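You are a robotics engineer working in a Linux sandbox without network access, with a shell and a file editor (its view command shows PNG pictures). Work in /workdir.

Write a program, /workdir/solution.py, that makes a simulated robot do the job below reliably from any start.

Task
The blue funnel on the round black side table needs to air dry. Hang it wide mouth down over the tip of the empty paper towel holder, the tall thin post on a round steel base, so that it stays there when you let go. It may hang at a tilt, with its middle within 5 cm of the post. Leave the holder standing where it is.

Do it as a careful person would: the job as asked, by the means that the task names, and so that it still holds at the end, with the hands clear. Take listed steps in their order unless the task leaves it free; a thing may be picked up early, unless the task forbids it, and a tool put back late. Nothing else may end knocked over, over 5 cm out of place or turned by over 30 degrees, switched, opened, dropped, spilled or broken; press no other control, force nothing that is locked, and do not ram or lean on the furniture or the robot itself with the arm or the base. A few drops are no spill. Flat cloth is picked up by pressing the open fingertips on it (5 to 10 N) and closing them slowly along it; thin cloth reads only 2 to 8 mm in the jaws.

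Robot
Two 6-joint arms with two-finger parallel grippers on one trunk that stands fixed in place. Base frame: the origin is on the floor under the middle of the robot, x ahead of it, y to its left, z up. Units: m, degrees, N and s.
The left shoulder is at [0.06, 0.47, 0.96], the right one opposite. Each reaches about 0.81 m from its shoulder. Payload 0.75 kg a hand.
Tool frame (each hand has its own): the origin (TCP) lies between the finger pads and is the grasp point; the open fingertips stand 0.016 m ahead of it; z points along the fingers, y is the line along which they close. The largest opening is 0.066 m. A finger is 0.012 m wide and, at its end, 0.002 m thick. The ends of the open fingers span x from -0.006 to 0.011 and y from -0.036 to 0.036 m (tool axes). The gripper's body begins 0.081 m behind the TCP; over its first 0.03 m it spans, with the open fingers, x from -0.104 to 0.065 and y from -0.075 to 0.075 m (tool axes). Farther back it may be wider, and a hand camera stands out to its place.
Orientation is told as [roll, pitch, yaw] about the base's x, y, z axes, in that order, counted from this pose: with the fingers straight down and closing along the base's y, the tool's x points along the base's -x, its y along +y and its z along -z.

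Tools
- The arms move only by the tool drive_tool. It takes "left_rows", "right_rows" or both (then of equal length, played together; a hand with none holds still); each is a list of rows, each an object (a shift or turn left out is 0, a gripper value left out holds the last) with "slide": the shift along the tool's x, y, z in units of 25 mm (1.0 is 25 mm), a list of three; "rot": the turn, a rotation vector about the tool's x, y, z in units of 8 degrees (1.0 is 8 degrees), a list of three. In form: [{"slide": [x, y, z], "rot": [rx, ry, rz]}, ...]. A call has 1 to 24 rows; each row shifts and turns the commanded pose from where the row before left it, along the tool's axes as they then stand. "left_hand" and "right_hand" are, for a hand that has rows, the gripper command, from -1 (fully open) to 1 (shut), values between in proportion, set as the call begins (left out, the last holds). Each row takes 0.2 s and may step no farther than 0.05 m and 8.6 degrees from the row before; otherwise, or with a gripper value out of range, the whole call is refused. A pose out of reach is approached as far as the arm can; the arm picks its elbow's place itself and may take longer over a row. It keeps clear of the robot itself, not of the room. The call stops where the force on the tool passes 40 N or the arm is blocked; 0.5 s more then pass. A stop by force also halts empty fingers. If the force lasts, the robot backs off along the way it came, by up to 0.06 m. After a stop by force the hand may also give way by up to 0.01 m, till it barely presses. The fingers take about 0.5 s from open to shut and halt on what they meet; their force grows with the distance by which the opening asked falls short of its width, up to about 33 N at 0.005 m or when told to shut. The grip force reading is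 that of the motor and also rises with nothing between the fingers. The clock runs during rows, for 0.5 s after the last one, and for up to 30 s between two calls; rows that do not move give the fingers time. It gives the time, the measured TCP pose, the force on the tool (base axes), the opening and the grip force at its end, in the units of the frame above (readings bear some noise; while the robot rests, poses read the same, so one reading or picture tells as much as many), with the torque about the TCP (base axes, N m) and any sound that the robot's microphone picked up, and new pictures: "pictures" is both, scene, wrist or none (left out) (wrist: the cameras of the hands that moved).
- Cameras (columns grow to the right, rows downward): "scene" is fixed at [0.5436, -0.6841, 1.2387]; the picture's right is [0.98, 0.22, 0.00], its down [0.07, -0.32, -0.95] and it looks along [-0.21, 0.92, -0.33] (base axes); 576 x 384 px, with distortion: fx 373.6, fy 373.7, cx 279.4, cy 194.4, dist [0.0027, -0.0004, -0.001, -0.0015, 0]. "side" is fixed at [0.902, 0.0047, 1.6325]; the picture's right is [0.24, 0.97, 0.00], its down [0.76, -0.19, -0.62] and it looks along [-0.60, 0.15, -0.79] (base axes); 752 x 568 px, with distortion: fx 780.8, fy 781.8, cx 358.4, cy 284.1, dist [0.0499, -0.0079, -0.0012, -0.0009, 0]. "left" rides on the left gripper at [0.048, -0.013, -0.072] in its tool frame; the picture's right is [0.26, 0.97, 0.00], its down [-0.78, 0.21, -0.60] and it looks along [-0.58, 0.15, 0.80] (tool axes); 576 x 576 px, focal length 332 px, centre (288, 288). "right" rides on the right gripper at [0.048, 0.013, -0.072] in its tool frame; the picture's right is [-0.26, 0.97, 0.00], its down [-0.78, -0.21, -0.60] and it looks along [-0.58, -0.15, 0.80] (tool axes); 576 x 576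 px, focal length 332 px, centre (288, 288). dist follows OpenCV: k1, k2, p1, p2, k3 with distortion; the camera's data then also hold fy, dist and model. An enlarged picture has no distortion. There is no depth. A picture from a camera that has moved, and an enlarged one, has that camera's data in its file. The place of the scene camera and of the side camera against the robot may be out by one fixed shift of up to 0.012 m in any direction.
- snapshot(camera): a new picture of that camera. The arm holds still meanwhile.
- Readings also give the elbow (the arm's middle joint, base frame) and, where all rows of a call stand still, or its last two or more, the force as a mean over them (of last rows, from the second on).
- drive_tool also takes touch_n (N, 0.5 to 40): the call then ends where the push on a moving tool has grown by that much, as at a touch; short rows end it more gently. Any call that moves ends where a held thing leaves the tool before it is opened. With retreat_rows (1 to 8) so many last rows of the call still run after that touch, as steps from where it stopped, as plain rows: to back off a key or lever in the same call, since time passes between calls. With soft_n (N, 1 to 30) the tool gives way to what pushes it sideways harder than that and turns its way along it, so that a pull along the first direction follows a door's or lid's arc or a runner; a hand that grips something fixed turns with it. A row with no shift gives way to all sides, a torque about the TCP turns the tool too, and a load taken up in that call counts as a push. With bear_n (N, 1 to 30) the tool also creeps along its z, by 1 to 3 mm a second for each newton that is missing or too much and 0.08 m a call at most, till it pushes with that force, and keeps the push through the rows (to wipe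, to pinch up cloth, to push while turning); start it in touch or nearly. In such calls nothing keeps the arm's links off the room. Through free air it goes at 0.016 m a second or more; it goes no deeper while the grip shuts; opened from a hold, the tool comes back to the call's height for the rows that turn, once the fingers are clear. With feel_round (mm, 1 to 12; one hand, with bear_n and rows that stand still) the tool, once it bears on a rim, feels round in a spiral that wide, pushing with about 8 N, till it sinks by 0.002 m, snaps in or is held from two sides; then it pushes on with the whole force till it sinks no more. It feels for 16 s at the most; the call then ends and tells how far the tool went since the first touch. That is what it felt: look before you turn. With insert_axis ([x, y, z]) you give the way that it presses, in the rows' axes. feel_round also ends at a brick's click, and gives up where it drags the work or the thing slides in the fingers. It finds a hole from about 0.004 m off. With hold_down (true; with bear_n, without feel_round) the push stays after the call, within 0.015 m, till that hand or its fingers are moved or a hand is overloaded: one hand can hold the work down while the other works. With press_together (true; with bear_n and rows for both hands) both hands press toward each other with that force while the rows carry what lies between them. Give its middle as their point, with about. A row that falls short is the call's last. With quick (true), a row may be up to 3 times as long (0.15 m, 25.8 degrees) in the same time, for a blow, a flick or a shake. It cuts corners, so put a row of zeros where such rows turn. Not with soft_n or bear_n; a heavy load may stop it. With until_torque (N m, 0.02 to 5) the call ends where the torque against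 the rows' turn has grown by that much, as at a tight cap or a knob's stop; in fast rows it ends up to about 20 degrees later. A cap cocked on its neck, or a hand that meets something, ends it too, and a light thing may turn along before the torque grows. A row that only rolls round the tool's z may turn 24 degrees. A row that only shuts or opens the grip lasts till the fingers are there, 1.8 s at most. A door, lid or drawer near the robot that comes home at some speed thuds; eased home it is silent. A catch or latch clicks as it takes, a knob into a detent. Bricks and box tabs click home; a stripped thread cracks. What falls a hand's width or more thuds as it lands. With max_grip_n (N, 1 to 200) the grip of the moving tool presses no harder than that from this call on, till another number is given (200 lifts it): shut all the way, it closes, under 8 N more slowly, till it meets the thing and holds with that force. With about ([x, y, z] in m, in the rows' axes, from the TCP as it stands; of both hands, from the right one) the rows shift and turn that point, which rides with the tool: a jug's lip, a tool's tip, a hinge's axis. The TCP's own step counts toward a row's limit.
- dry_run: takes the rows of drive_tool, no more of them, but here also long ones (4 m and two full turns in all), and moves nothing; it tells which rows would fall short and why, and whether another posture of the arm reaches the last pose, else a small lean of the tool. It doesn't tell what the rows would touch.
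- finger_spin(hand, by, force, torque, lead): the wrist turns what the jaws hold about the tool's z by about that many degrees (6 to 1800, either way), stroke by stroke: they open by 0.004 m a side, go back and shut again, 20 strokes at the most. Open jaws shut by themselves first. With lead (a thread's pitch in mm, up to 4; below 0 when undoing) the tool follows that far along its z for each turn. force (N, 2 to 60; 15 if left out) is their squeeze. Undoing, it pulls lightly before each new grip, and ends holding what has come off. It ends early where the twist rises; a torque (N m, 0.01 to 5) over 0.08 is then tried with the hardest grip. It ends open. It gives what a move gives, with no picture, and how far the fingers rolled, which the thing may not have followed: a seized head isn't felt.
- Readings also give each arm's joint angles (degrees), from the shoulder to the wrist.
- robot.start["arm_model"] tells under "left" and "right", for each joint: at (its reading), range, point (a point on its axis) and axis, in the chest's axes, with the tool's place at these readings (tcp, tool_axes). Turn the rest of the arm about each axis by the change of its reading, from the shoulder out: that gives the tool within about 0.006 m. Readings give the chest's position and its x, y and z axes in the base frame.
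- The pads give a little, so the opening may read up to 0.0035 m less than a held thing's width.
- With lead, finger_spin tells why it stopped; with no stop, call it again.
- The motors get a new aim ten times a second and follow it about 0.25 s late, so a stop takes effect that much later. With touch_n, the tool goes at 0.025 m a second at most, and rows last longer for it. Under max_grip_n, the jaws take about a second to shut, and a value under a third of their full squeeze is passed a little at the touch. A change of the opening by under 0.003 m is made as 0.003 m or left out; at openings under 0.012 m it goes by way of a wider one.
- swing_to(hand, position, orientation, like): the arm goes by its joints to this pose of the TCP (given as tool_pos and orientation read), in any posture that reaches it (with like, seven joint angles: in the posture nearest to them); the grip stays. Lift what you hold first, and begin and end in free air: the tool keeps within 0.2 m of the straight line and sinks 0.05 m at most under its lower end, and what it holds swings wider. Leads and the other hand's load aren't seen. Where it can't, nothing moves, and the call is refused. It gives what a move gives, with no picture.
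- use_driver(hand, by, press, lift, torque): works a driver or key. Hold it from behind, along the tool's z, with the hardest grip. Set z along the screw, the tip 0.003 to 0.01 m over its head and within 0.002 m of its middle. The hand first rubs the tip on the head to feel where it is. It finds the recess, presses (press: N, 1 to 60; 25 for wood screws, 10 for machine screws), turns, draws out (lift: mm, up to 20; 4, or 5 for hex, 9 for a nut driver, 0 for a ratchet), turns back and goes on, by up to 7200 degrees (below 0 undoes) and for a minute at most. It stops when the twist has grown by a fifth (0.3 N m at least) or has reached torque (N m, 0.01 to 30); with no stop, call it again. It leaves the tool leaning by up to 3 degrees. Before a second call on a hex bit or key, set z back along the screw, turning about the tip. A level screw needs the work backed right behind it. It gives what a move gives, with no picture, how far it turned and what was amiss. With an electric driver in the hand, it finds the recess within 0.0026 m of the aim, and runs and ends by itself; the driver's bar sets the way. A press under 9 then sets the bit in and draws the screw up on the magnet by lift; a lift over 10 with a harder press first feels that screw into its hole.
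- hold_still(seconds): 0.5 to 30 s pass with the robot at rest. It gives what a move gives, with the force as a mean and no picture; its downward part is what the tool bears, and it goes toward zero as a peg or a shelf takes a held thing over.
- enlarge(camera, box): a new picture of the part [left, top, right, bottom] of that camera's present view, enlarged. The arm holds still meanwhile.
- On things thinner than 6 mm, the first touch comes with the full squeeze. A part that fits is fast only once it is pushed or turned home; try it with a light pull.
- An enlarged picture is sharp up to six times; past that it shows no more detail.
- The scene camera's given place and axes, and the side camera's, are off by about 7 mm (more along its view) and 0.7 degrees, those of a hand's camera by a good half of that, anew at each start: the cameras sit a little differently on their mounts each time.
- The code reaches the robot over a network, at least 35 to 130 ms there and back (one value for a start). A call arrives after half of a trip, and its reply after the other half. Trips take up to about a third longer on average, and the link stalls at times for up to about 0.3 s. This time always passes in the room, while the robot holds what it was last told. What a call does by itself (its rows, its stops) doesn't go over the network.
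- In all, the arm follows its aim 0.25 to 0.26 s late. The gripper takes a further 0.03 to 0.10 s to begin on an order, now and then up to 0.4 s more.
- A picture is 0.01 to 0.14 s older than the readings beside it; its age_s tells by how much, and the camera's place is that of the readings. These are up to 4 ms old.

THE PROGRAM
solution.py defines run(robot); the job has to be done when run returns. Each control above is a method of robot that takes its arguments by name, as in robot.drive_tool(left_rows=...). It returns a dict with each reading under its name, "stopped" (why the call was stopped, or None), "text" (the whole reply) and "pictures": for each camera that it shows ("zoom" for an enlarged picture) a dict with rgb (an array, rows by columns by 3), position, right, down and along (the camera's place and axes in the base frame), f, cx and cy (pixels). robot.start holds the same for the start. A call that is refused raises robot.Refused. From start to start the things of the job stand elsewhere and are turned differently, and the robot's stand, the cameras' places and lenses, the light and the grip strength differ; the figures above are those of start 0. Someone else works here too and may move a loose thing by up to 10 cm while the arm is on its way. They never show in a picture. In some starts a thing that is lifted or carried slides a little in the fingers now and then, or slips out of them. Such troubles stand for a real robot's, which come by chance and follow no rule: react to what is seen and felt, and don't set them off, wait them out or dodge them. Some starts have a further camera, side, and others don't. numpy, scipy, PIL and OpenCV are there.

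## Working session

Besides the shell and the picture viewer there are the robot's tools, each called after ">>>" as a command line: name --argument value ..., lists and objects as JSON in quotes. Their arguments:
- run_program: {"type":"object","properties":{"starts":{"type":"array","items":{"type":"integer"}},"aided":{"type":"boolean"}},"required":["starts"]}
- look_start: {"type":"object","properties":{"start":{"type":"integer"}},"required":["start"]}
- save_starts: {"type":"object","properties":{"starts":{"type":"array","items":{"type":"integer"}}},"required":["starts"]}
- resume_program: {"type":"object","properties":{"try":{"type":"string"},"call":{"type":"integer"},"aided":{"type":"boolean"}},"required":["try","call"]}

Start 0 reads:
time_s: 0.0
left_tool_pos: [0.2832, 0.2131, 1.1509]
left_orientation: [0.4, 0.4, -0.1]
left_force: [-0.8, -0.4, 0.1]
left_ft_torque: [0.01, -0.02, 0.02]
left_width: 0.066
left_gripper_force: 0.0
left_joint angles: [49.0, -0.6, 0.0, 73.2, 0.1, 108.1, 48.9]
left_elbow: [0.0969, 0.4272, 1.2609]
right_tool_pos: [0.2807, -0.0736, 1.1495]
right_orientation: [-0.6, 0.4, 0.1]
right_force: [1.4, 1.9, 1.7]
right_ft_torque: [-0.05, -0.02, -0.02]
right_width: 0.066
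right_gripper_force: 0.0
right_joint angles: [60.8, 30.4, 0.0, 27.3, 0.2, 123.1, 60.8]
right_elbow: [0.1591, -0.293, 1.1889]
chest position: [-0.0001, -0.0001, 0.9602]
chest axes: [[1.0, -0.0002, 0.0], [0.0002, 1.0, 0.0], [0.0, 0.0, 1.0]]
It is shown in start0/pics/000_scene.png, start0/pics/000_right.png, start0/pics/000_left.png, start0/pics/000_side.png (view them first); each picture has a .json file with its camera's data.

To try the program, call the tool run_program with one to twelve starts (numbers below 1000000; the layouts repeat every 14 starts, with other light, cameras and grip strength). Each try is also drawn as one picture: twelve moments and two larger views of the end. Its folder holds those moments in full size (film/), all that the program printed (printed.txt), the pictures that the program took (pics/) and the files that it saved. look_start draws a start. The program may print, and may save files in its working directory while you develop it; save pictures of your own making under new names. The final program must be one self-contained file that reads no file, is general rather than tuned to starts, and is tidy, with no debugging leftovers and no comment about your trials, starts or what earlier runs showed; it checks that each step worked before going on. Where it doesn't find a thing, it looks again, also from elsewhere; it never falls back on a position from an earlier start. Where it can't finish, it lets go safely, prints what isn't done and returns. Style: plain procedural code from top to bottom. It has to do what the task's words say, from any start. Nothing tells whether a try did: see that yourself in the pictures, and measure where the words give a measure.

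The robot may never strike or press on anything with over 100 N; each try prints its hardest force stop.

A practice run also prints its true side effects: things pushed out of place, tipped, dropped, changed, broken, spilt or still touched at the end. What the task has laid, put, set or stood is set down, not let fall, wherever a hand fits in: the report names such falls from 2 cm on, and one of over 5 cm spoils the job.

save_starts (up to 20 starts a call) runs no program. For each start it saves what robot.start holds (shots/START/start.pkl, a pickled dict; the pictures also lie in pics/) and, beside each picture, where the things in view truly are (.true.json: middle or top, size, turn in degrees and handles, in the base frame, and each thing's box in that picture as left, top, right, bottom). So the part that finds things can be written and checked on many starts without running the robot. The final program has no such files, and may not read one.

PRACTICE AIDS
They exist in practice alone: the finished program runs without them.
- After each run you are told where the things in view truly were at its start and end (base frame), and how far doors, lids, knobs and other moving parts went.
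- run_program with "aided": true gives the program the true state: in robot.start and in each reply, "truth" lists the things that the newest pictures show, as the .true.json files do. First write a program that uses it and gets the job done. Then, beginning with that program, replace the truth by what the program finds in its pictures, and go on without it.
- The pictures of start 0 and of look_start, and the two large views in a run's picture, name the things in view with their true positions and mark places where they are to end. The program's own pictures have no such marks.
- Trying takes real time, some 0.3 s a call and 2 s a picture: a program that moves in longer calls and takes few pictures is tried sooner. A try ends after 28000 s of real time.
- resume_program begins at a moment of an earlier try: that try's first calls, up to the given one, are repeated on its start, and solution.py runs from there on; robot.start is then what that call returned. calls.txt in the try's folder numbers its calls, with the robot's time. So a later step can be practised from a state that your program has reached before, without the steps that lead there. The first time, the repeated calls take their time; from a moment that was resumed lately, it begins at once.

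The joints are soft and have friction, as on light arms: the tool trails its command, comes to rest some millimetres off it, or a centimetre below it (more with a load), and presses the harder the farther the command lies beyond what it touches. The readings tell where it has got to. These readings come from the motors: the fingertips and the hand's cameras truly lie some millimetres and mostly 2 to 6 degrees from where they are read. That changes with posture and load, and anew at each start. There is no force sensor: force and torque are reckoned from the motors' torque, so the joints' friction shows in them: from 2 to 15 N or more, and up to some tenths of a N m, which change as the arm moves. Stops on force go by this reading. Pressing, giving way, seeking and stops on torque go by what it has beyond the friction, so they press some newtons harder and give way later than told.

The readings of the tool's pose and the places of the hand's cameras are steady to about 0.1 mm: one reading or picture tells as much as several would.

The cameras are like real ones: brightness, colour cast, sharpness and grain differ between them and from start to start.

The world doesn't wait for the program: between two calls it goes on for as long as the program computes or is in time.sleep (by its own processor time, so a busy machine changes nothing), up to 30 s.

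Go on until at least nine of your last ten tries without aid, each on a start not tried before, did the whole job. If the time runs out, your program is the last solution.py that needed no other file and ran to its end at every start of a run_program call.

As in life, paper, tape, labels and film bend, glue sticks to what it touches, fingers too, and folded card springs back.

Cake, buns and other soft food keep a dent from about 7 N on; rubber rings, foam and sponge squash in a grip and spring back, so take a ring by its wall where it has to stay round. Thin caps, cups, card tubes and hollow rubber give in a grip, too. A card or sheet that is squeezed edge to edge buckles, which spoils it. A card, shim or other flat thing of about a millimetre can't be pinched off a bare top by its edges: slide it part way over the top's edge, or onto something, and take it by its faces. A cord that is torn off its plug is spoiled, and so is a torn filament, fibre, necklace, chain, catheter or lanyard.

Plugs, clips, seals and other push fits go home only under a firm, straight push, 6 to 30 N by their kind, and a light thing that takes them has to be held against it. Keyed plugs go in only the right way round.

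```bash
cd /workdir; ls -laR . | head -50; cat start0/pics/*.json; nproc; free -g; python3 -c "import numpy, scipy, cv2, PIL; print(numpy.__version__, scipy.__version__, cv2.__version__, PIL.__version__)"; python3 --version
```

```text
.:
total 16
drwxr-xr-x  4 agent agent 4096 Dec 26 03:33 .
drwxr-xr-x 22 root  root  4096 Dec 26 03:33 ..
drwxr-xr-x  2 agent agent 4096 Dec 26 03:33 pics
drwxr-xr-x  3 agent agent 4096 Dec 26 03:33 start0

./pics:
total 8
drwxr-xr-x 2 agent agent 4096 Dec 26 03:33 .
drwxr-xr-x 4 agent agent 4096 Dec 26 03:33 ..

./start0:
total 12
drwxr-xr-x 3 agent agent 4096 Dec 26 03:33 .
drwxr-xr-x 4 agent agent 4096 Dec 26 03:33 ..
drwxr-xr-x 2 agent agent 4096 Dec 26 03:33 pics

./start0/pics:
total 1576
drwxr-xr-x 2 agent agent   4096 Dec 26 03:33 .
drwxr-xr-x 3 agent agent   4096 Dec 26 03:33 ..
-rw-r--r-- 1 agent agent    196 Jan  1  1970 000_left.json
-rw-r--r-- 1 agent agent 362267 Jan  1  1970 000_left.png
-rw-r--r-- 1 agent agent    201 Jan  1  1970 000_right.json
-rw-r--r-- 1 agent agent 468269 Jan  1  1970 000_right.png
-rw-r--r-- 1 agent agent    275 Jan  1  1970 000_scene.json
-rw-r--r-- 1 agent agent 277002 Jan  1  1970 000_scene.png
-rw-r--r-- 1 agent agent    276 Jan  1  1970 000_side.json
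-rw-r--r-- 1 agent agent 473637 Jan  1  1970 000_side.png
{"position": [0.2354, 0.2007, 1.2241], "right": [-0.2554, 0.9668, 0.009], "down": [0.7799, 0.2005, 0.593], "along": [0.5715, 0.1585, -0.8051], "f": 331.7, "cx": 288.0, "cy": 288.0, "age_s": 0.117}{"position": [0.2337, -0.0606, 1.2222], "right": [0.2534, 0.9673, -0.0115], "down": [0.7801, -0.1973, 0.5938], "along": [0.5721, -0.1595, -0.8046], "f": 331.7, "cx": 288.0, "cy": 288.0, "age_s": 0.119}{"position": [0.5436, -0.6841, 1.2387], "right": [0.9754, 0.2206, 0.0], "down": [0.0717, -0.317, -0.9457], "along": [-0.2086, 0.9224, -0.325], "f": 373.6, "cx": 279.4, "cy": 194.4, "fy": 373.7, "dist": [0.0027, -0.0004, -0.001, -0.0015, 0], "model": "radial", "age_s": 0.113}{"position": [0.902, 0.0047, 1.6325], "right": [0.2407, 0.9706, 0.0], "down": [0.7637, -0.1894, -0.6172], "along": [-0.5991, 0.1486, -0.7868], "f": 780.8, "cx": 358.4, "cy": 284.1, "fy": 781.8, "dist": [0.0499, -0.0079, -0.0012, -0.0009, 0], "model": "radial", "age_s": 0.122}2
               total        used        free      shared  buff/cache   available
Mem:               3           0           3           0           0           3
Swap:              0           0           0
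2.3.5 1.16.1 4.12.0 12.3.0
Python 3.13.15
```

View /workdir/start0/pics/000_scene.png

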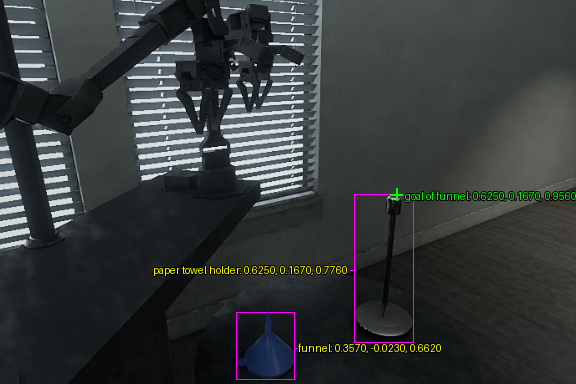

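View /workdir/start0/pics/000_side.png

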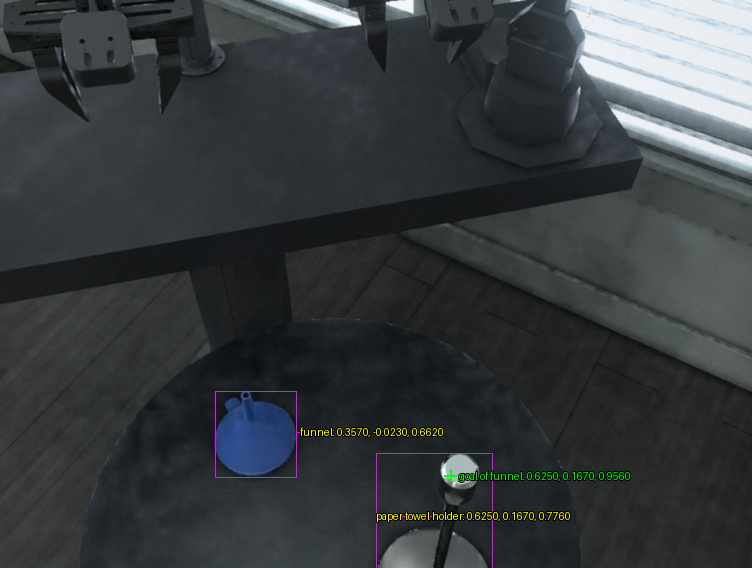

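View /workdir/start0/pics/000_left.png

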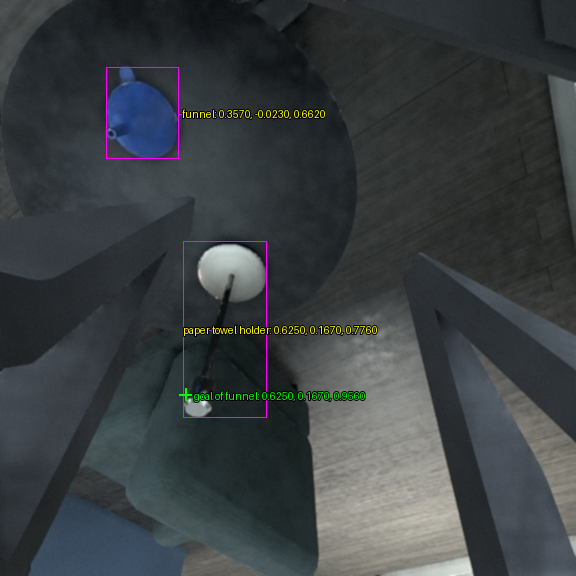

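View /workdir/start0/pics/000_right.png

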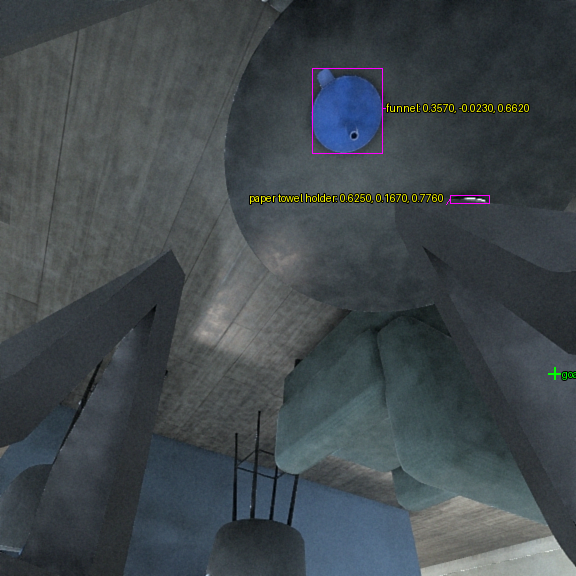

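>>> save_starts --starts '[0,1,2,3,4,5,6,7,8,9,10,11,12,13,14,15,16,17,18,19]'

```text
shots/0: start.pkl, pics/000_scene.true.json, pics/000_right.true.json, pics/000_left.true.json, pics/000_side.true.json
shots/1: start.pkl, pics/000_scene.true.json, pics/000_right.true.json, pics/000_left.true.json, pics/000_side.true.json
shots/2: start.pkl, pics/000_scene.true.json, pics/000_right.true.json, pics/000_left.true.json, pics/000_side.true.json
shots/3: start.pkl, pics/000_scene.true.json, pics/000_right.true.json, pics/000_left.true.json, pics/000_side.true.json
shots/4: start.pkl, pics/000_scene.true.json, pics/000_right.true.json, pics/000_left.true.json, pics/000_side.true.json
shots/5: start.pkl, pics/000_scene.true.json, pics/000_right.true.json, pics/000_left.true.json, pics/000_side.true.json
shots/6: start.pkl, pics/000_scene.true.json, pics/000_right.true.json, pics/000_left.true.json, pics/000_side.true.json
shots/7: start.pkl, pics/000_scene.true.json, pics/000_right.true.json, pics/000_left.true.json, pics/000_side.true.json
shots/8: start.pkl, pics/000_scene.true.json, pics/000_right.true.json, pics/000_left.true.json, pics/000_side.true.json
shots/9: start.pkl, pics/000_scene.true.json, pics/000_right.true.json, pics/000_left.true.json, pics/000_side.true.json
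shots/10: start.pkl, pics/000_scene.true.json, pics/000_right.true.json, pics/000_left.true.json, pics/000_side.true.json
shots/11: start.pkl, pics/000_scene.true.json, pics/000_right.true.json, pics/000_left.true.json, pics/000_side.true.json
shots/12: start.pkl, pics/000_scene.true.json, pics/000_right.true.json, pics/000_left.true.json, pics/000_side.true.json
shots/13: start.pkl, pics/000_scene.true.json, pics/000_right.true.json, pics/000_left.true.json, pics/000_side.true.json
shots/14: start.pkl, pics/000_scene.true.json, pics/000_right.true.json, pics/000_left.true.json, pics/000_side.true.json
shots/15: start.pkl, pics/000_scene.true.json, pics/000_right.true.json, pics/000_left.true.json, pics/000_side.true.json
shots/16: start.pkl, pics/000_scene.true.json, pics/000_right.true.json, pics/000_left.true.json, pics/000_side.true.json
shots/17: start.pkl, pics/000_scene.true.json, pics/000_right.true.json, pics/000_left.true.json, pics/000_side.true.json
shots/18: start.pkl, pics/000_scene.true.json, pics/000_right.true.json, pics/000_left.true.json, pics/000_side.true.json
shots/19: start.pkl, pics/000_scene.true.json, pics/000_right.true.json, pics/000_left.true.json, pics/000_side.true.json
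```

```bash
cd /workdir; ls shots/0 shots/0/pics; cat shots/0/pics/*.true.json; python3 -c "
import pickle
s=pickle.load(open('shots/0/start.pkl','rb'))
for k,v in s.items():
    if k=='pictures':
        for c,p in v.items(): print(c,{a:(b if a!='rgb' else b.shape) for a,b in p.items()})
    else: print(k,repr(v))
"
```

```text
shots/0:
pics
start.pkl

shots/0/pics:
000_left.json
000_left.png
000_left.true.json
000_right.json
000_right.png
000_right.true.json
000_scene.json
000_scene.png
000_scene.true.json
000_side.json
000_side.png
000_side.true.json
{"time_s": 0.0, "things": [{"name": "funnel", "centre": [0.357, -0.023, 0.662], "size": [0.135, 0.115, 0.125], "yaw": -159.0, "tilt": 0, "foot_top_z": [0.6, 0.725], "box": [106, 67, 178, 158]}, {"name": "paper towel holder", "centre": [0.625, 0.167, 0.776], "size": [0.146, 0.146, 0.353], "yaw": -107.0, "tilt": 0, "foot_top_z": [0.6, 0.953], "box": [183, 241, 266, 417]}]}{"time_s": 0.0, "things": [{"name": "funnel", "centre": [0.357, -0.023, 0.662], "size": [0.135, 0.115, 0.125], "yaw": -159.0, "tilt": 0, "foot_top_z": [0.6, 0.725], "box": [312, 68, 382, 153]}, {"name": "paper towel holder", "centre": [0.625, 0.167, 0.776], "size": [0.146, 0.146, 0.353], "yaw": -107.0, "tilt": 0, "foot_top_z": [0.6, 0.953], "box": [450, 195, 489, 203]}]}{"time_s": 0.0, "things": [{"name": "funnel", "centre": [0.357, -0.023, 0.662], "size": [0.135, 0.115, 0.125], "yaw": -159.0, "tilt": 0, "foot_top_z": [0.6, 0.725], "box": [236, 312, 294, 379]}, {"name": "paper towel holder", "centre": [0.625, 0.167, 0.776], "size": [0.146, 0.146, 0.353], "yaw": -107.0, "tilt": 0, "foot_top_z": [0.6, 0.953], "box": [354, 194, 413, 342]}]}{"time_s": 0.0, "things": [{"name": "funnel", "centre": [0.357, -0.023, 0.662], "size": [0.135, 0.115, 0.125], "yaw": -159.0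, "tilt": 0, "foot_top_z": [0.6, 0.725], "box": [215, 391, 296, 477]}, {"name": "paper towel holder", "centre": [0.625, 0.167, 0.776], "size": [0.146, 0.146, 0.353], "yaw": -107.0, "tilt": 0, "foot_top_z": [0.6, 0.953], "box": [376, 453, 492, 582]}]}stopped None
text 'time_s: 0.0\nleft_tool_pos: [0.2832, 0.2131, 1.1509]\nleft_orientation: [0.4, 0.4, -0.1]\nleft_force: [-0.8, -0.4, 0.1]\nleft_ft_torque: [0.01, -0.02, 0.02]\nleft_width: 0.066\nleft_gripper_force: 0.0\nleft_joint angles: [49.0, -0.6, 0.0, 73.2, 0.1, 108.1, 48.9]\nleft_elbow: [0.0969, 0.4272, 1.2609]\nright_tool_pos: [0.2807, -0.0736, 1.1495]\nright_orientation: [-0.6, 0.4, 0.1]\nright_force: [1.4, 1.9, 1.7]\nright_ft_torque: [-0.05, -0.02, -0.02]\nright_width: 0.066\nright_gripper_force: 0.0\nright_joint angles: [60.8, 30.4, 0.0, 27.3, 0.2, 123.1, 60.8]\nright_elbow: [0.1591, -0.293, 1.1889]\nchest position: [-0.0001, -0.0001, 0.9602]\nchest axes: [[1.0, -0.0002, 0.0], [0.0002, 1.0, 0.0], [0.0, 0.0, 1.0]]'
time_s 0.0
left_tool_pos [0.2832, 0.2131, 1.1509]
left_orientation [0.4, 0.4, -0.1]
left_force [-0.8, -0.4, 0.1]
left_ft_torque [0.01, -0.02, 0.02]
left_width 0.066
left_gripper_force 0.0
left_joint angles [49.0, -0.6, 0.0, 73.2, 0.1, 108.1, 48.9]
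left_elbow [0.0969, 0.4272, 1.2609]
right_tool_pos [0.2807, -0.0736, 1.1495]
right_orientation [-0.6, 0.4, 0.1]
right_force [1.4, 1.9, 1.7]
right_ft_torque [-0.05, -0.02, -0.02]
right_width 0.066
right_gripper_force 0.0
right_joint angles [60.8, 30.4, 0.0, 27.3, 0.2, 123.1, 60.8]
right_elbow [0.1591, -0.293, 1.1889]
chest position [-0.0001, -0.0001, 0.9602]
chest axes [[1.0, -0.0002, 0.0], [0.0002, 1.0, 0.0], [0.0, 0.0, 1.0]]
scene {'position': array([ 0.5436, -0.6841,  1.2387]), 'right': array([0.9754, 0.2206, 0.    ]), 'down': array([ 0.0717, -0.317 , -0.9457]), 'along': array([-0.2086,  0.9224, -0.325 ]), 'f': 373.6, 'cx': 279.4, 'cy': 194.4, 'fy': 373.7, 'dist': array([ 0.0027, -0.0004, -0.001 , -0.0015,  0.    ]), 'model': 'radial', 'age_s': 0.113, 'rgb': (384, 576, 3)}
right {'position': array([ 0.2337, -0.0606,  1.2222]), 'right': array([ 0.2534,  0.9673, -0.0115]), 'down': array([ 0.7801, -0.1973,  0.5938]), 'along': array([ 0.5721, -0.1595, -0.8046]), 'f': 331.7, 'cx': 288.0, 'cy': 288.0, 'age_s': 0.119, 'rgb': (576, 576, 3)}
left {'position': array([0.2354, 0.2007, 1.2241]), 'right': array([-0.2554,  0.9668,  0.009 ]), 'down': array([0.7799, 0.2005, 0.593 ]), 'along': array([ 0.5715,  0.1585, -0.8051]), 'f': 331.7, 'cx': 288.0, 'cy': 288.0, 'age_s': 0.117, 'rgb': (576, 576, 3)}
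side {'position': array([0.902 , 0.0047, 1.6325]), 'right': array([0.2407, 0.9706, 0.    ]), 'down': array([ 0.7637, -0.1894, -0.6172]), 'along': array([-0.5991,  0.1486, -0.7868]), 'f': 780.8, 'cx': 358.4, 'cy': 284.1, 'fy': 781.8, 'dist': array([ 0.0499, -0.0079, -0.0012, -0.0009,  0.    ]), 'model': 'radial', 'age_s': 0.122, 'rgb': (568, 752, 3)}
arm_model {'left': {'at': [48.99, -0.61, 0.0, 73.15, 0.09, 108.11, 48.89], 'range': [[-175.0, 175.0], [-104.0, 70.0], [0.0, 0.0], [2.0, 178.0], [-175.0, 175.0], [-105.0, 126.0], [-175.0, 175.0]], 'point': [[0.06, 0.47, -0.048], [0.06, 0.47, 0.0], [0.06, 0.47, 0.0], [0.097, 0.4275, 0.3006], [0.2222, 0.2835, 0.3606], [0.2848, 0.2115, 0.3906], [0.2839, 0.2123, 0.2859]], 'axis': [[0.0, 0.0, -1.0], [0.7545, 0.6563, 0.0], [0.0, 0.0, 0.0], [0.7545, 0.6563, 0.0], [-0.626, 0.7198, -0.3], [0.7548, 0.6559, -0.0015], [0.0086, -0.0077, 0.9999]], 'slides': [False, False, False, False, False, False, False], 'tcp': [0.2832, 0.2131, 0.1909], 'tool_axes': [[-1.0, 0.0013, 0.0078], [0.0014, 1.0, 0.0076], [-0.0078, 0.0077, -0.9999]]}, 'right': {'at': [60.85, 30.37, 0.0, 27.25, 0.15, 123.13, 60.76], 'range': [[-175.0, 175.0], [-104.0, 70.0], [0.0, 0.0], [2.0, 178.0], [-175.0, 175.0], [-105.0, 126.0], [-175.0, 175.0]], 'point': [[0.06, -0.47, -0.0481], [0.06, -0.47, 0.0], [0.06, -0.47, 0.0], [0.1589, -0.2927, 0.2287], [0.2412, -0.1452, 0.3358], [0.2824, -0.0714, 0.3894], [0.2815, -0.0725, 0.2846]], 'axis': [[0.0, 0.0, 1.0], [-0.8733, 0.4872, 0.0], [0.0, 0.0, 0.0], [-0.8733, 0.4872, 0.0], [0.4114, 0.7375, 0.5355], [-0.874, 0.4859, 0.0022], [-0.0083, -0.0104, -0.9999]], 'slides': [False, False, False, False, False, False, False], 'tcp': [0.2808, -0.0735, 0.1896], 'tool_axes': [[-1.0, -0.0021, 0.0076], [-0.0021, 0.9999, -0.0103], [-0.0075, -0.0104, -0.9999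]]}}
```

```bash
cd /workdir; python3 -c "
import pickle,json,glob
for i in range(20):
    s=pickle.load(open(f'shots/{i}/start.pkl','rb'))
    T={}
    for f in glob.glob(f'shots/{i}/pics/*.true.json'):
        d=json.load(open(f))
        for t in (d if isinstance(d,list) else d.get('things',[])):
            T[t['name']]={k:v for k,v in t.items() if k not in('box','name')}
    print(i,T, s['left_tool_pos'],s['right_tool_pos'],s['chest position'], list(s['pictures']))
"
```

```text
0 {'funnel': {'centre': [0.357, -0.023, 0.662], 'size': [0.135, 0.115, 0.125], 'yaw': -159.0, 'tilt': 0, 'foot_top_z': [0.6, 0.725]}, 'paper towel holder': {'centre': [0.625, 0.167, 0.776], 'size': [0.146, 0.146, 0.353], 'yaw': -107.0, 'tilt': 0, 'foot_top_z': [0.6, 0.953]}} [0.2832, 0.2131, 1.1509] [0.2807, -0.0736, 1.1495] [-0.0001, -0.0001, 0.9602] ['scene', 'right', 'left', 'side']
1 {'funnel': {'centre': [0.376, -0.079, 0.662], 'size': [0.135, 0.115, 0.125], 'yaw': -97.0, 'tilt': 0, 'foot_top_z': [0.6, 0.725]}, 'paper towel holder': {'centre': [0.539, 0.143, 0.776], 'size': [0.146, 0.146, 0.353], 'yaw': -71.0, 'tilt': 0, 'foot_top_z': [0.6, 0.953]}} [0.3055, 0.1808, 1.1512] [0.2668, -0.1145, 1.1503] [0.0, 0.0001, 0.9601] ['scene', 'right', 'left', 'side']
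2 {'funnel': {'centre': [0.309, 0.195, 0.662], 'size': [0.135, 0.115, 0.125], 'yaw': -143.0, 'tilt': 0, 'foot_top_z': [0.6, 0.725]}, 'paper towel holder': {'centre': [0.55, 0.071, 0.776], 'size': [0.146, 0.146, 0.353], 'yaw': 59.0, 'tilt': 0, 'foot_top_z': [0.6, 0.953]}} [0.298, 0.2942, 1.1515] [0.3002, -0.4703, 1.1581] [-0.0001, 0.0, 0.96] ['scene', 'right', 'left', 'side']
3 {'funnel': {'centre': [0.263, 0.192, 0.662], 'size': [0.135, 0.115, 0.125], 'yaw': 33.0, 'tilt': 0, 'foot_top_z': [0.6, 0.725]}, 'paper towel holder': {'centre': [0.487, 0.152, 0.776], 'size': [0.146, 0.146, 0.353], 'yaw': -156.0, 'tilt': 0, 'foot_top_z': [0.6, 0.953]}} [0.3078, 0.2846, 1.1517] [0.3004, -0.4696, 1.1583] [-0.0, 0.0002, 0.9601] ['scene', 'right', 'left', 'side']
4 {'funnel': {'centre': [0.398, 0.186, 0.662], 'size': [0.135, 0.115, 0.125], 'yaw': 112.0, 'tilt': 0, 'foot_top_z': [0.6, 0.725]}, 'paper towel holder': {'centre': [0.565, 0.012, 0.776], 'size': [0.146, 0.146, 0.353], 'yaw': 38.0, 'tilt': 0, 'foot_top_z': [0.6, 0.953]}} [0.2892, 0.2054, 1.1515] [0.2785, -0.0834, 1.1492] [0.0001, -0.0, 0.9601] ['scene', 'right', 'left', 'side']
5 {'funnel': {'centre': [0.368, 0.067, 0.662], 'size': [0.135, 0.115, 0.125], 'yaw': 132.0, 'tilt': 0, 'foot_top_z': [0.6, 0.725]}, 'paper towel holder': {'centre': [0.599, -0.026, 0.776], 'size': [0.146, 0.146, 0.353], 'yaw': 88.0, 'tilt': 0, 'foot_top_z': [0.6, 0.953]}} [0.2726, 0.0997, 1.1501] [0.2766, -0.0888, 1.1499] [-0.0001, -0.0002, 0.96] ['scene', 'right', 'left', 'side']
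6 {'funnel': {'centre': [0.41, -0.19, 0.662], 'size': [0.135, 0.115, 0.125], 'yaw': 1.0, 'tilt': 0, 'foot_top_z': [0.6, 0.725]}, 'paper towel holder': {'centre': [0.338, 0.002, 0.776], 'size': [0.146, 0.146, 0.353], 'yaw': 149.0, 'tilt': 0, 'foot_top_z': [0.6, 0.953]}} [0.3004, 0.47, 1.1581] [0.2846, -0.2116, 1.1511] [-0.0001, -0.0, 0.96] ['scene', 'right', 'left', 'side']
7 {'funnel': {'centre': [0.311, 0.21, 0.662], 'size': [0.135, 0.115, 0.125], 'yaw': 93.0, 'tilt': 0, 'foot_top_z': [0.6, 0.725]}, 'paper towel holder': {'centre': [0.487, -0.056, 0.776], 'size': [0.146, 0.146, 0.353], 'yaw': -151.0, 'tilt': 0, 'foot_top_z': [0.6, 0.953]}} [0.2999, 0.1884, 1.1511] [0.3007, -0.4694, 1.1581] [0.0, -0.0002, 0.9601] ['scene', 'right', 'left', 'side']
8 {'funnel': {'centre': [0.364, 0.073, 0.662], 'size': [0.135, 0.115, 0.125], 'yaw': -148.0, 'tilt': 0, 'foot_top_z': [0.6, 0.725]}, 'paper towel holder': {'centre': [0.699, 0.1, 0.776], 'size': [0.146, 0.146, 0.353], 'yaw': -161.0, 'tilt': 0, 'foot_top_z': [0.6, 0.953]}} [0.2973, 0.1929, 1.1736] [0.3005, -0.4707, 1.1586] [0.0001, 0.0, 0.96] ['scene', 'right', 'left', 'side']
9 {'funnel': {'centre': [0.559, -0.21, 0.662], 'size': [0.135, 0.115, 0.125], 'yaw': 31.0, 'tilt': 0, 'foot_top_z': [0.6, 0.725]}, 'paper towel holder': {'centre': [0.546, 0.003, 0.776], 'size': [0.146, 0.146, 0.353], 'yaw': 8.0, 'tilt': 0, 'foot_top_z': [0.6, 0.953]}} [0.2788, 0.0834, 1.1493] [0.2808, -0.2162, 1.1732] [-0.0, 0.0001, 0.9601] ['scene', 'right', 'left', 'side']
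10 {'funnel': {'centre': [0.437, 0.215, 0.662], 'size': [0.135, 0.115, 0.125], 'yaw': 180.0, 'tilt': 0, 'foot_top_z': [0.6, 0.725]}, 'paper towel holder': {'centre': [0.565, -0.006, 0.776], 'size': [0.146, 0.146, 0.353], 'yaw': -46.0, 'tilt': 0, 'foot_top_z': [0.6, 0.953]}} [0.2809, 0.2166, 1.1513] [0.2787, -0.0803, 1.1493] [0.0001, -0.0, 0.96] ['scene', 'right', 'left', 'side']
11 {'funnel': {'centre': [0.614, -0.152, 0.662], 'size': [0.135, 0.115, 0.125], 'yaw': 48.0, 'tilt': 0, 'foot_top_z': [0.6, 0.725]}, 'paper towel holder': {'centre': [0.532, 0.082, 0.776], 'size': [0.146, 0.146, 0.353], 'yaw': 146.0, 'tilt': 0, 'foot_top_z': [0.6, 0.953]}} [0.2766, 0.0903, 1.1496] [0.2649, -0.1185, 1.1509] [-0.0001, 0.0002, 0.96] ['scene', 'right', 'left', 'side']
12 {'funnel': {'centre': [0.618, -0.214, 0.662], 'size': [0.135, 0.115, 0.125], 'yaw': 168.0, 'tilt': 0, 'foot_top_z': [0.6, 0.725]}, 'paper towel holder': {'centre': [0.461, 0.1, 0.776], 'size': [0.146, 0.146, 0.353], 'yaw': -156.0, 'tilt': 0, 'foot_top_z': [0.6, 0.953]}} [0.2799, 0.0771, 1.1498] [0.3067, -0.1785, 1.151] [-0.0002, 0.0001, 0.96] ['scene', 'right', 'left', 'side']
13 {'funnel': {'centre': [0.599, -0.24, 0.662], 'size': [0.135, 0.115, 0.125], 'yaw': 73.0, 'tilt': 0, 'foot_top_z': [0.6, 0.725]}, 'paper towel holder': {'centre': [0.425, 0.024, 0.776], 'size': [0.146, 0.146, 0.353], 'yaw': 102.0, 'tilt': 0, 'foot_top_z': [0.6, 0.953]}} [0.3006, 0.4701, 1.1581] [0.2851, -0.2114, 1.1514] [-0.0001, -0.0001, 0.96] ['scene', 'right', 'left', 'side']
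14 {'funnel': {'centre': [0.357, -0.023, 0.662], 'size': [0.135, 0.115, 0.125], 'yaw': -159.0, 'tilt': 0, 'foot_top_z': [0.6, 0.725]}, 'paper towel holder': {'centre': [0.625, 0.167, 0.776], 'size': [0.146, 0.146, 0.353], 'yaw': -107.0, 'tilt': 0, 'foot_top_z': [0.6, 0.953]}} [0.3058, 0.1804, 1.1501] [0.2817, -0.0694, 1.1498] [0.0001, -0.0001, 0.96] ['scene', 'right', 'left', 'side']
15 {'funnel': {'centre': [0.376, -0.079, 0.662], 'size': [0.135, 0.115, 0.125], 'yaw': -97.0, 'tilt': 0, 'foot_top_z': [0.6, 0.725]}, 'paper towel holder': {'centre': [0.539, 0.143, 0.776], 'size': [0.146, 0.146, 0.353], 'yaw': -72.0, 'tilt': 0, 'foot_top_z': [0.6, 0.953]}} [0.3096, 0.1734, 1.151] [0.2749, -0.0932, 1.1501] [0.0001, -0.0001, 0.9599] ['scene', 'right', 'left', 'side']
16 {'funnel': {'centre': [0.309, 0.195, 0.662], 'size': [0.135, 0.115, 0.125], 'yaw': -143.0, 'tilt': 0, 'foot_top_z': [0.6, 0.725]}, 'paper towel holder': {'centre': [0.55, 0.071, 0.776], 'size': [0.146, 0.146, 0.353], 'yaw': 59.0, 'tilt': 0, 'foot_top_z': [0.6, 0.953]}} [0.3045, 0.2876, 1.1512] [0.3004, -0.4704, 1.1579] [0.0, 0.0001, 0.9601] ['scene', 'right', 'left', 'side']
17 {'funnel': {'centre': [0.263, 0.192, 0.662], 'size': [0.135, 0.115, 0.125], 'yaw': 33.0, 'tilt': 0, 'foot_top_z': [0.6, 0.725]}, 'paper towel holder': {'centre': [0.487, 0.152, 0.776], 'size': [0.146, 0.146, 0.353], 'yaw': -156.0, 'tilt': 0, 'foot_top_z': [0.6, 0.953]}} [0.3005, 0.2919, 1.1516] [0.3004, -0.4698, 1.1584] [-0.0, 0.0, 0.96] ['scene', 'right', 'left', 'side']
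18 {'funnel': {'centre': [0.398, 0.186, 0.662], 'size': [0.135, 0.115, 0.125], 'yaw': 112.0, 'tilt': 0, 'foot_top_z': [0.6, 0.725]}, 'paper towel holder': {'centre': [0.565, 0.012, 0.776], 'size': [0.146, 0.146, 0.353], 'yaw': 38.0, 'tilt': 0, 'foot_top_z': [0.6, 0.953]}} [0.2853, 0.211, 1.1517] [0.2825, -0.0683, 1.1489] [0.0, 0.0, 0.9599] ['scene', 'right', 'left', 'side']
19 {'funnel': {'centre': [0.368, 0.067, 0.662], 'size': [0.135, 0.115, 0.125], 'yaw': 132.0, 'tilt': 0, 'foot_top_z': [0.6, 0.725]}, 'paper towel holder': {'centre': [0.599, -0.026, 0.776], 'size': [0.146, 0.146, 0.353], 'yaw': 88.0, 'tilt': 0, 'foot_top_z': [0.6, 0.953]}} [0.2687, 0.1095, 1.1502] [0.2709, -0.1038, 1.1502] [0.0001, 0.0, 0.9601] ['scene', 'right', 'left', 'side']
```

>>> save_starts --starts '[20,21,22,23,24,25,26,27,28,29,30,31,32,33,34,35,36,37,38,39]'

```text
shots/20: start.pkl, pics/000_scene.true.json, pics/000_right.true.json, pics/000_left.true.json, pics/000_side.true.json
shots/21: start.pkl, pics/000_scene.true.json, pics/000_right.true.json, pics/000_left.true.json, pics/000_side.true.json
shots/22: start.pkl, pics/000_scene.true.json, pics/000_right.true.json, pics/000_left.true.json, pics/000_side.true.json
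shots/23: start.pkl, pics/000_scene.true.json, pics/000_right.true.json, pics/000_left.true.json, pics/000_side.true.json
shots/24: start.pkl, pics/000_scene.true.json, pics/000_right.true.json, pics/000_left.true.json, pics/000_side.true.json
shots/25: start.pkl, pics/000_scene.true.json, pics/000_right.true.json, pics/000_left.true.json, pics/000_side.true.json
shots/26: start.pkl, pics/000_scene.true.json, pics/000_right.true.json, pics/000_left.true.json, pics/000_side.true.json
shots/27: start.pkl, pics/000_scene.true.json, pics/000_right.true.json, pics/000_left.true.json, pics/000_side.true.json
shots/28: start.pkl, pics/000_scene.true.json, pics/000_right.true.json, pics/000_left.true.json, pics/000_side.true.json
shots/29: start.pkl, pics/000_scene.true.json, pics/000_right.true.json, pics/000_left.true.json, pics/000_side.true.json
shots/30: start.pkl, pics/000_scene.true.json, pics/000_right.true.json, pics/000_left.true.json, pics/000_side.true.json
shots/31: start.pkl, pics/000_scene.true.json, pics/000_right.true.json, pics/000_left.true.json, pics/000_side.true.json
shots/32: start.pkl, pics/000_scene.true.json, pics/000_right.true.json, pics/000_left.true.json, pics/000_side.true.json
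shots/33: start.pkl, pics/000_scene.true.json, pics/000_right.true.json, pics/000_left.true.json, pics/000_side.true.json
shots/34: start.pkl, pics/000_scene.true.json, pics/000_right.true.json, pics/000_left.true.json, pics/000_side.true.json
shots/35: start.pkl, pics/000_scene.true.json, pics/000_right.true.json, pics/000_left.true.json, pics/000_side.true.json
shots/36: start.pkl, pics/000_scene.true.json, pics/000_right.true.json, pics/000_left.true.json, pics/000_side.true.json
shots/37: start.pkl, pics/000_scene.true.json, pics/000_right.true.json, pics/000_left.true.json, pics/000_side.true.json
shots/38: start.pkl, pics/000_scene.true.json, pics/000_right.true.json, pics/000_left.true.json, pics/000_side.true.json
shots/39: start.pkl, pics/000_scene.true.json, pics/000_right.true.json, pics/000_left.true.json, pics/000_side.true.json
```

```bash
cd /workdir; mkdir -p dev; cat > dev/sheet.py <<'E'
import sys,cv2,numpy as np
def sheet(files,out,cols,w):
    ims=[]
    for f,l in files:
        im=cv2.imread(f) if isinstance(f,str) else f
        if im is None: im=np.zeros((100,100,3),np.uint8)
        im=cv2.resize(im,(w,int(im.shape[0]*w/im.shape[1])),interpolation=cv2.INTER_AREA if im.shape[1]>w else cv2.INTER_CUBIC)
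        cv2.putText(im,str(l),(3,14),0,0.5,(0,255,255),1)
        ims.append(im)
    h=max(i.shape[0] for i in ims)
    rows=(len(ims)+cols-1)//cols
    S=np.zeros((rows*h,cols*w,3),np.uint8)
    for k,im in enumerate(ims):
        S[k//cols*h:k//cols*h+im.shape[0],k%cols*w:k%cols*w+w]=im
    cv2.imwrite(out,S)
if __name__=='__main__':
    for c in ['scene','side','left','right']:
        sheet([(f'shots/{i}/pics/000_{c}.png',i) for i in range(20)],f'dev/{c}.jpg',5,380 if c in('scene','side') else 320)
E
python3 dev/sheet.py
```

```text
(no output)
```

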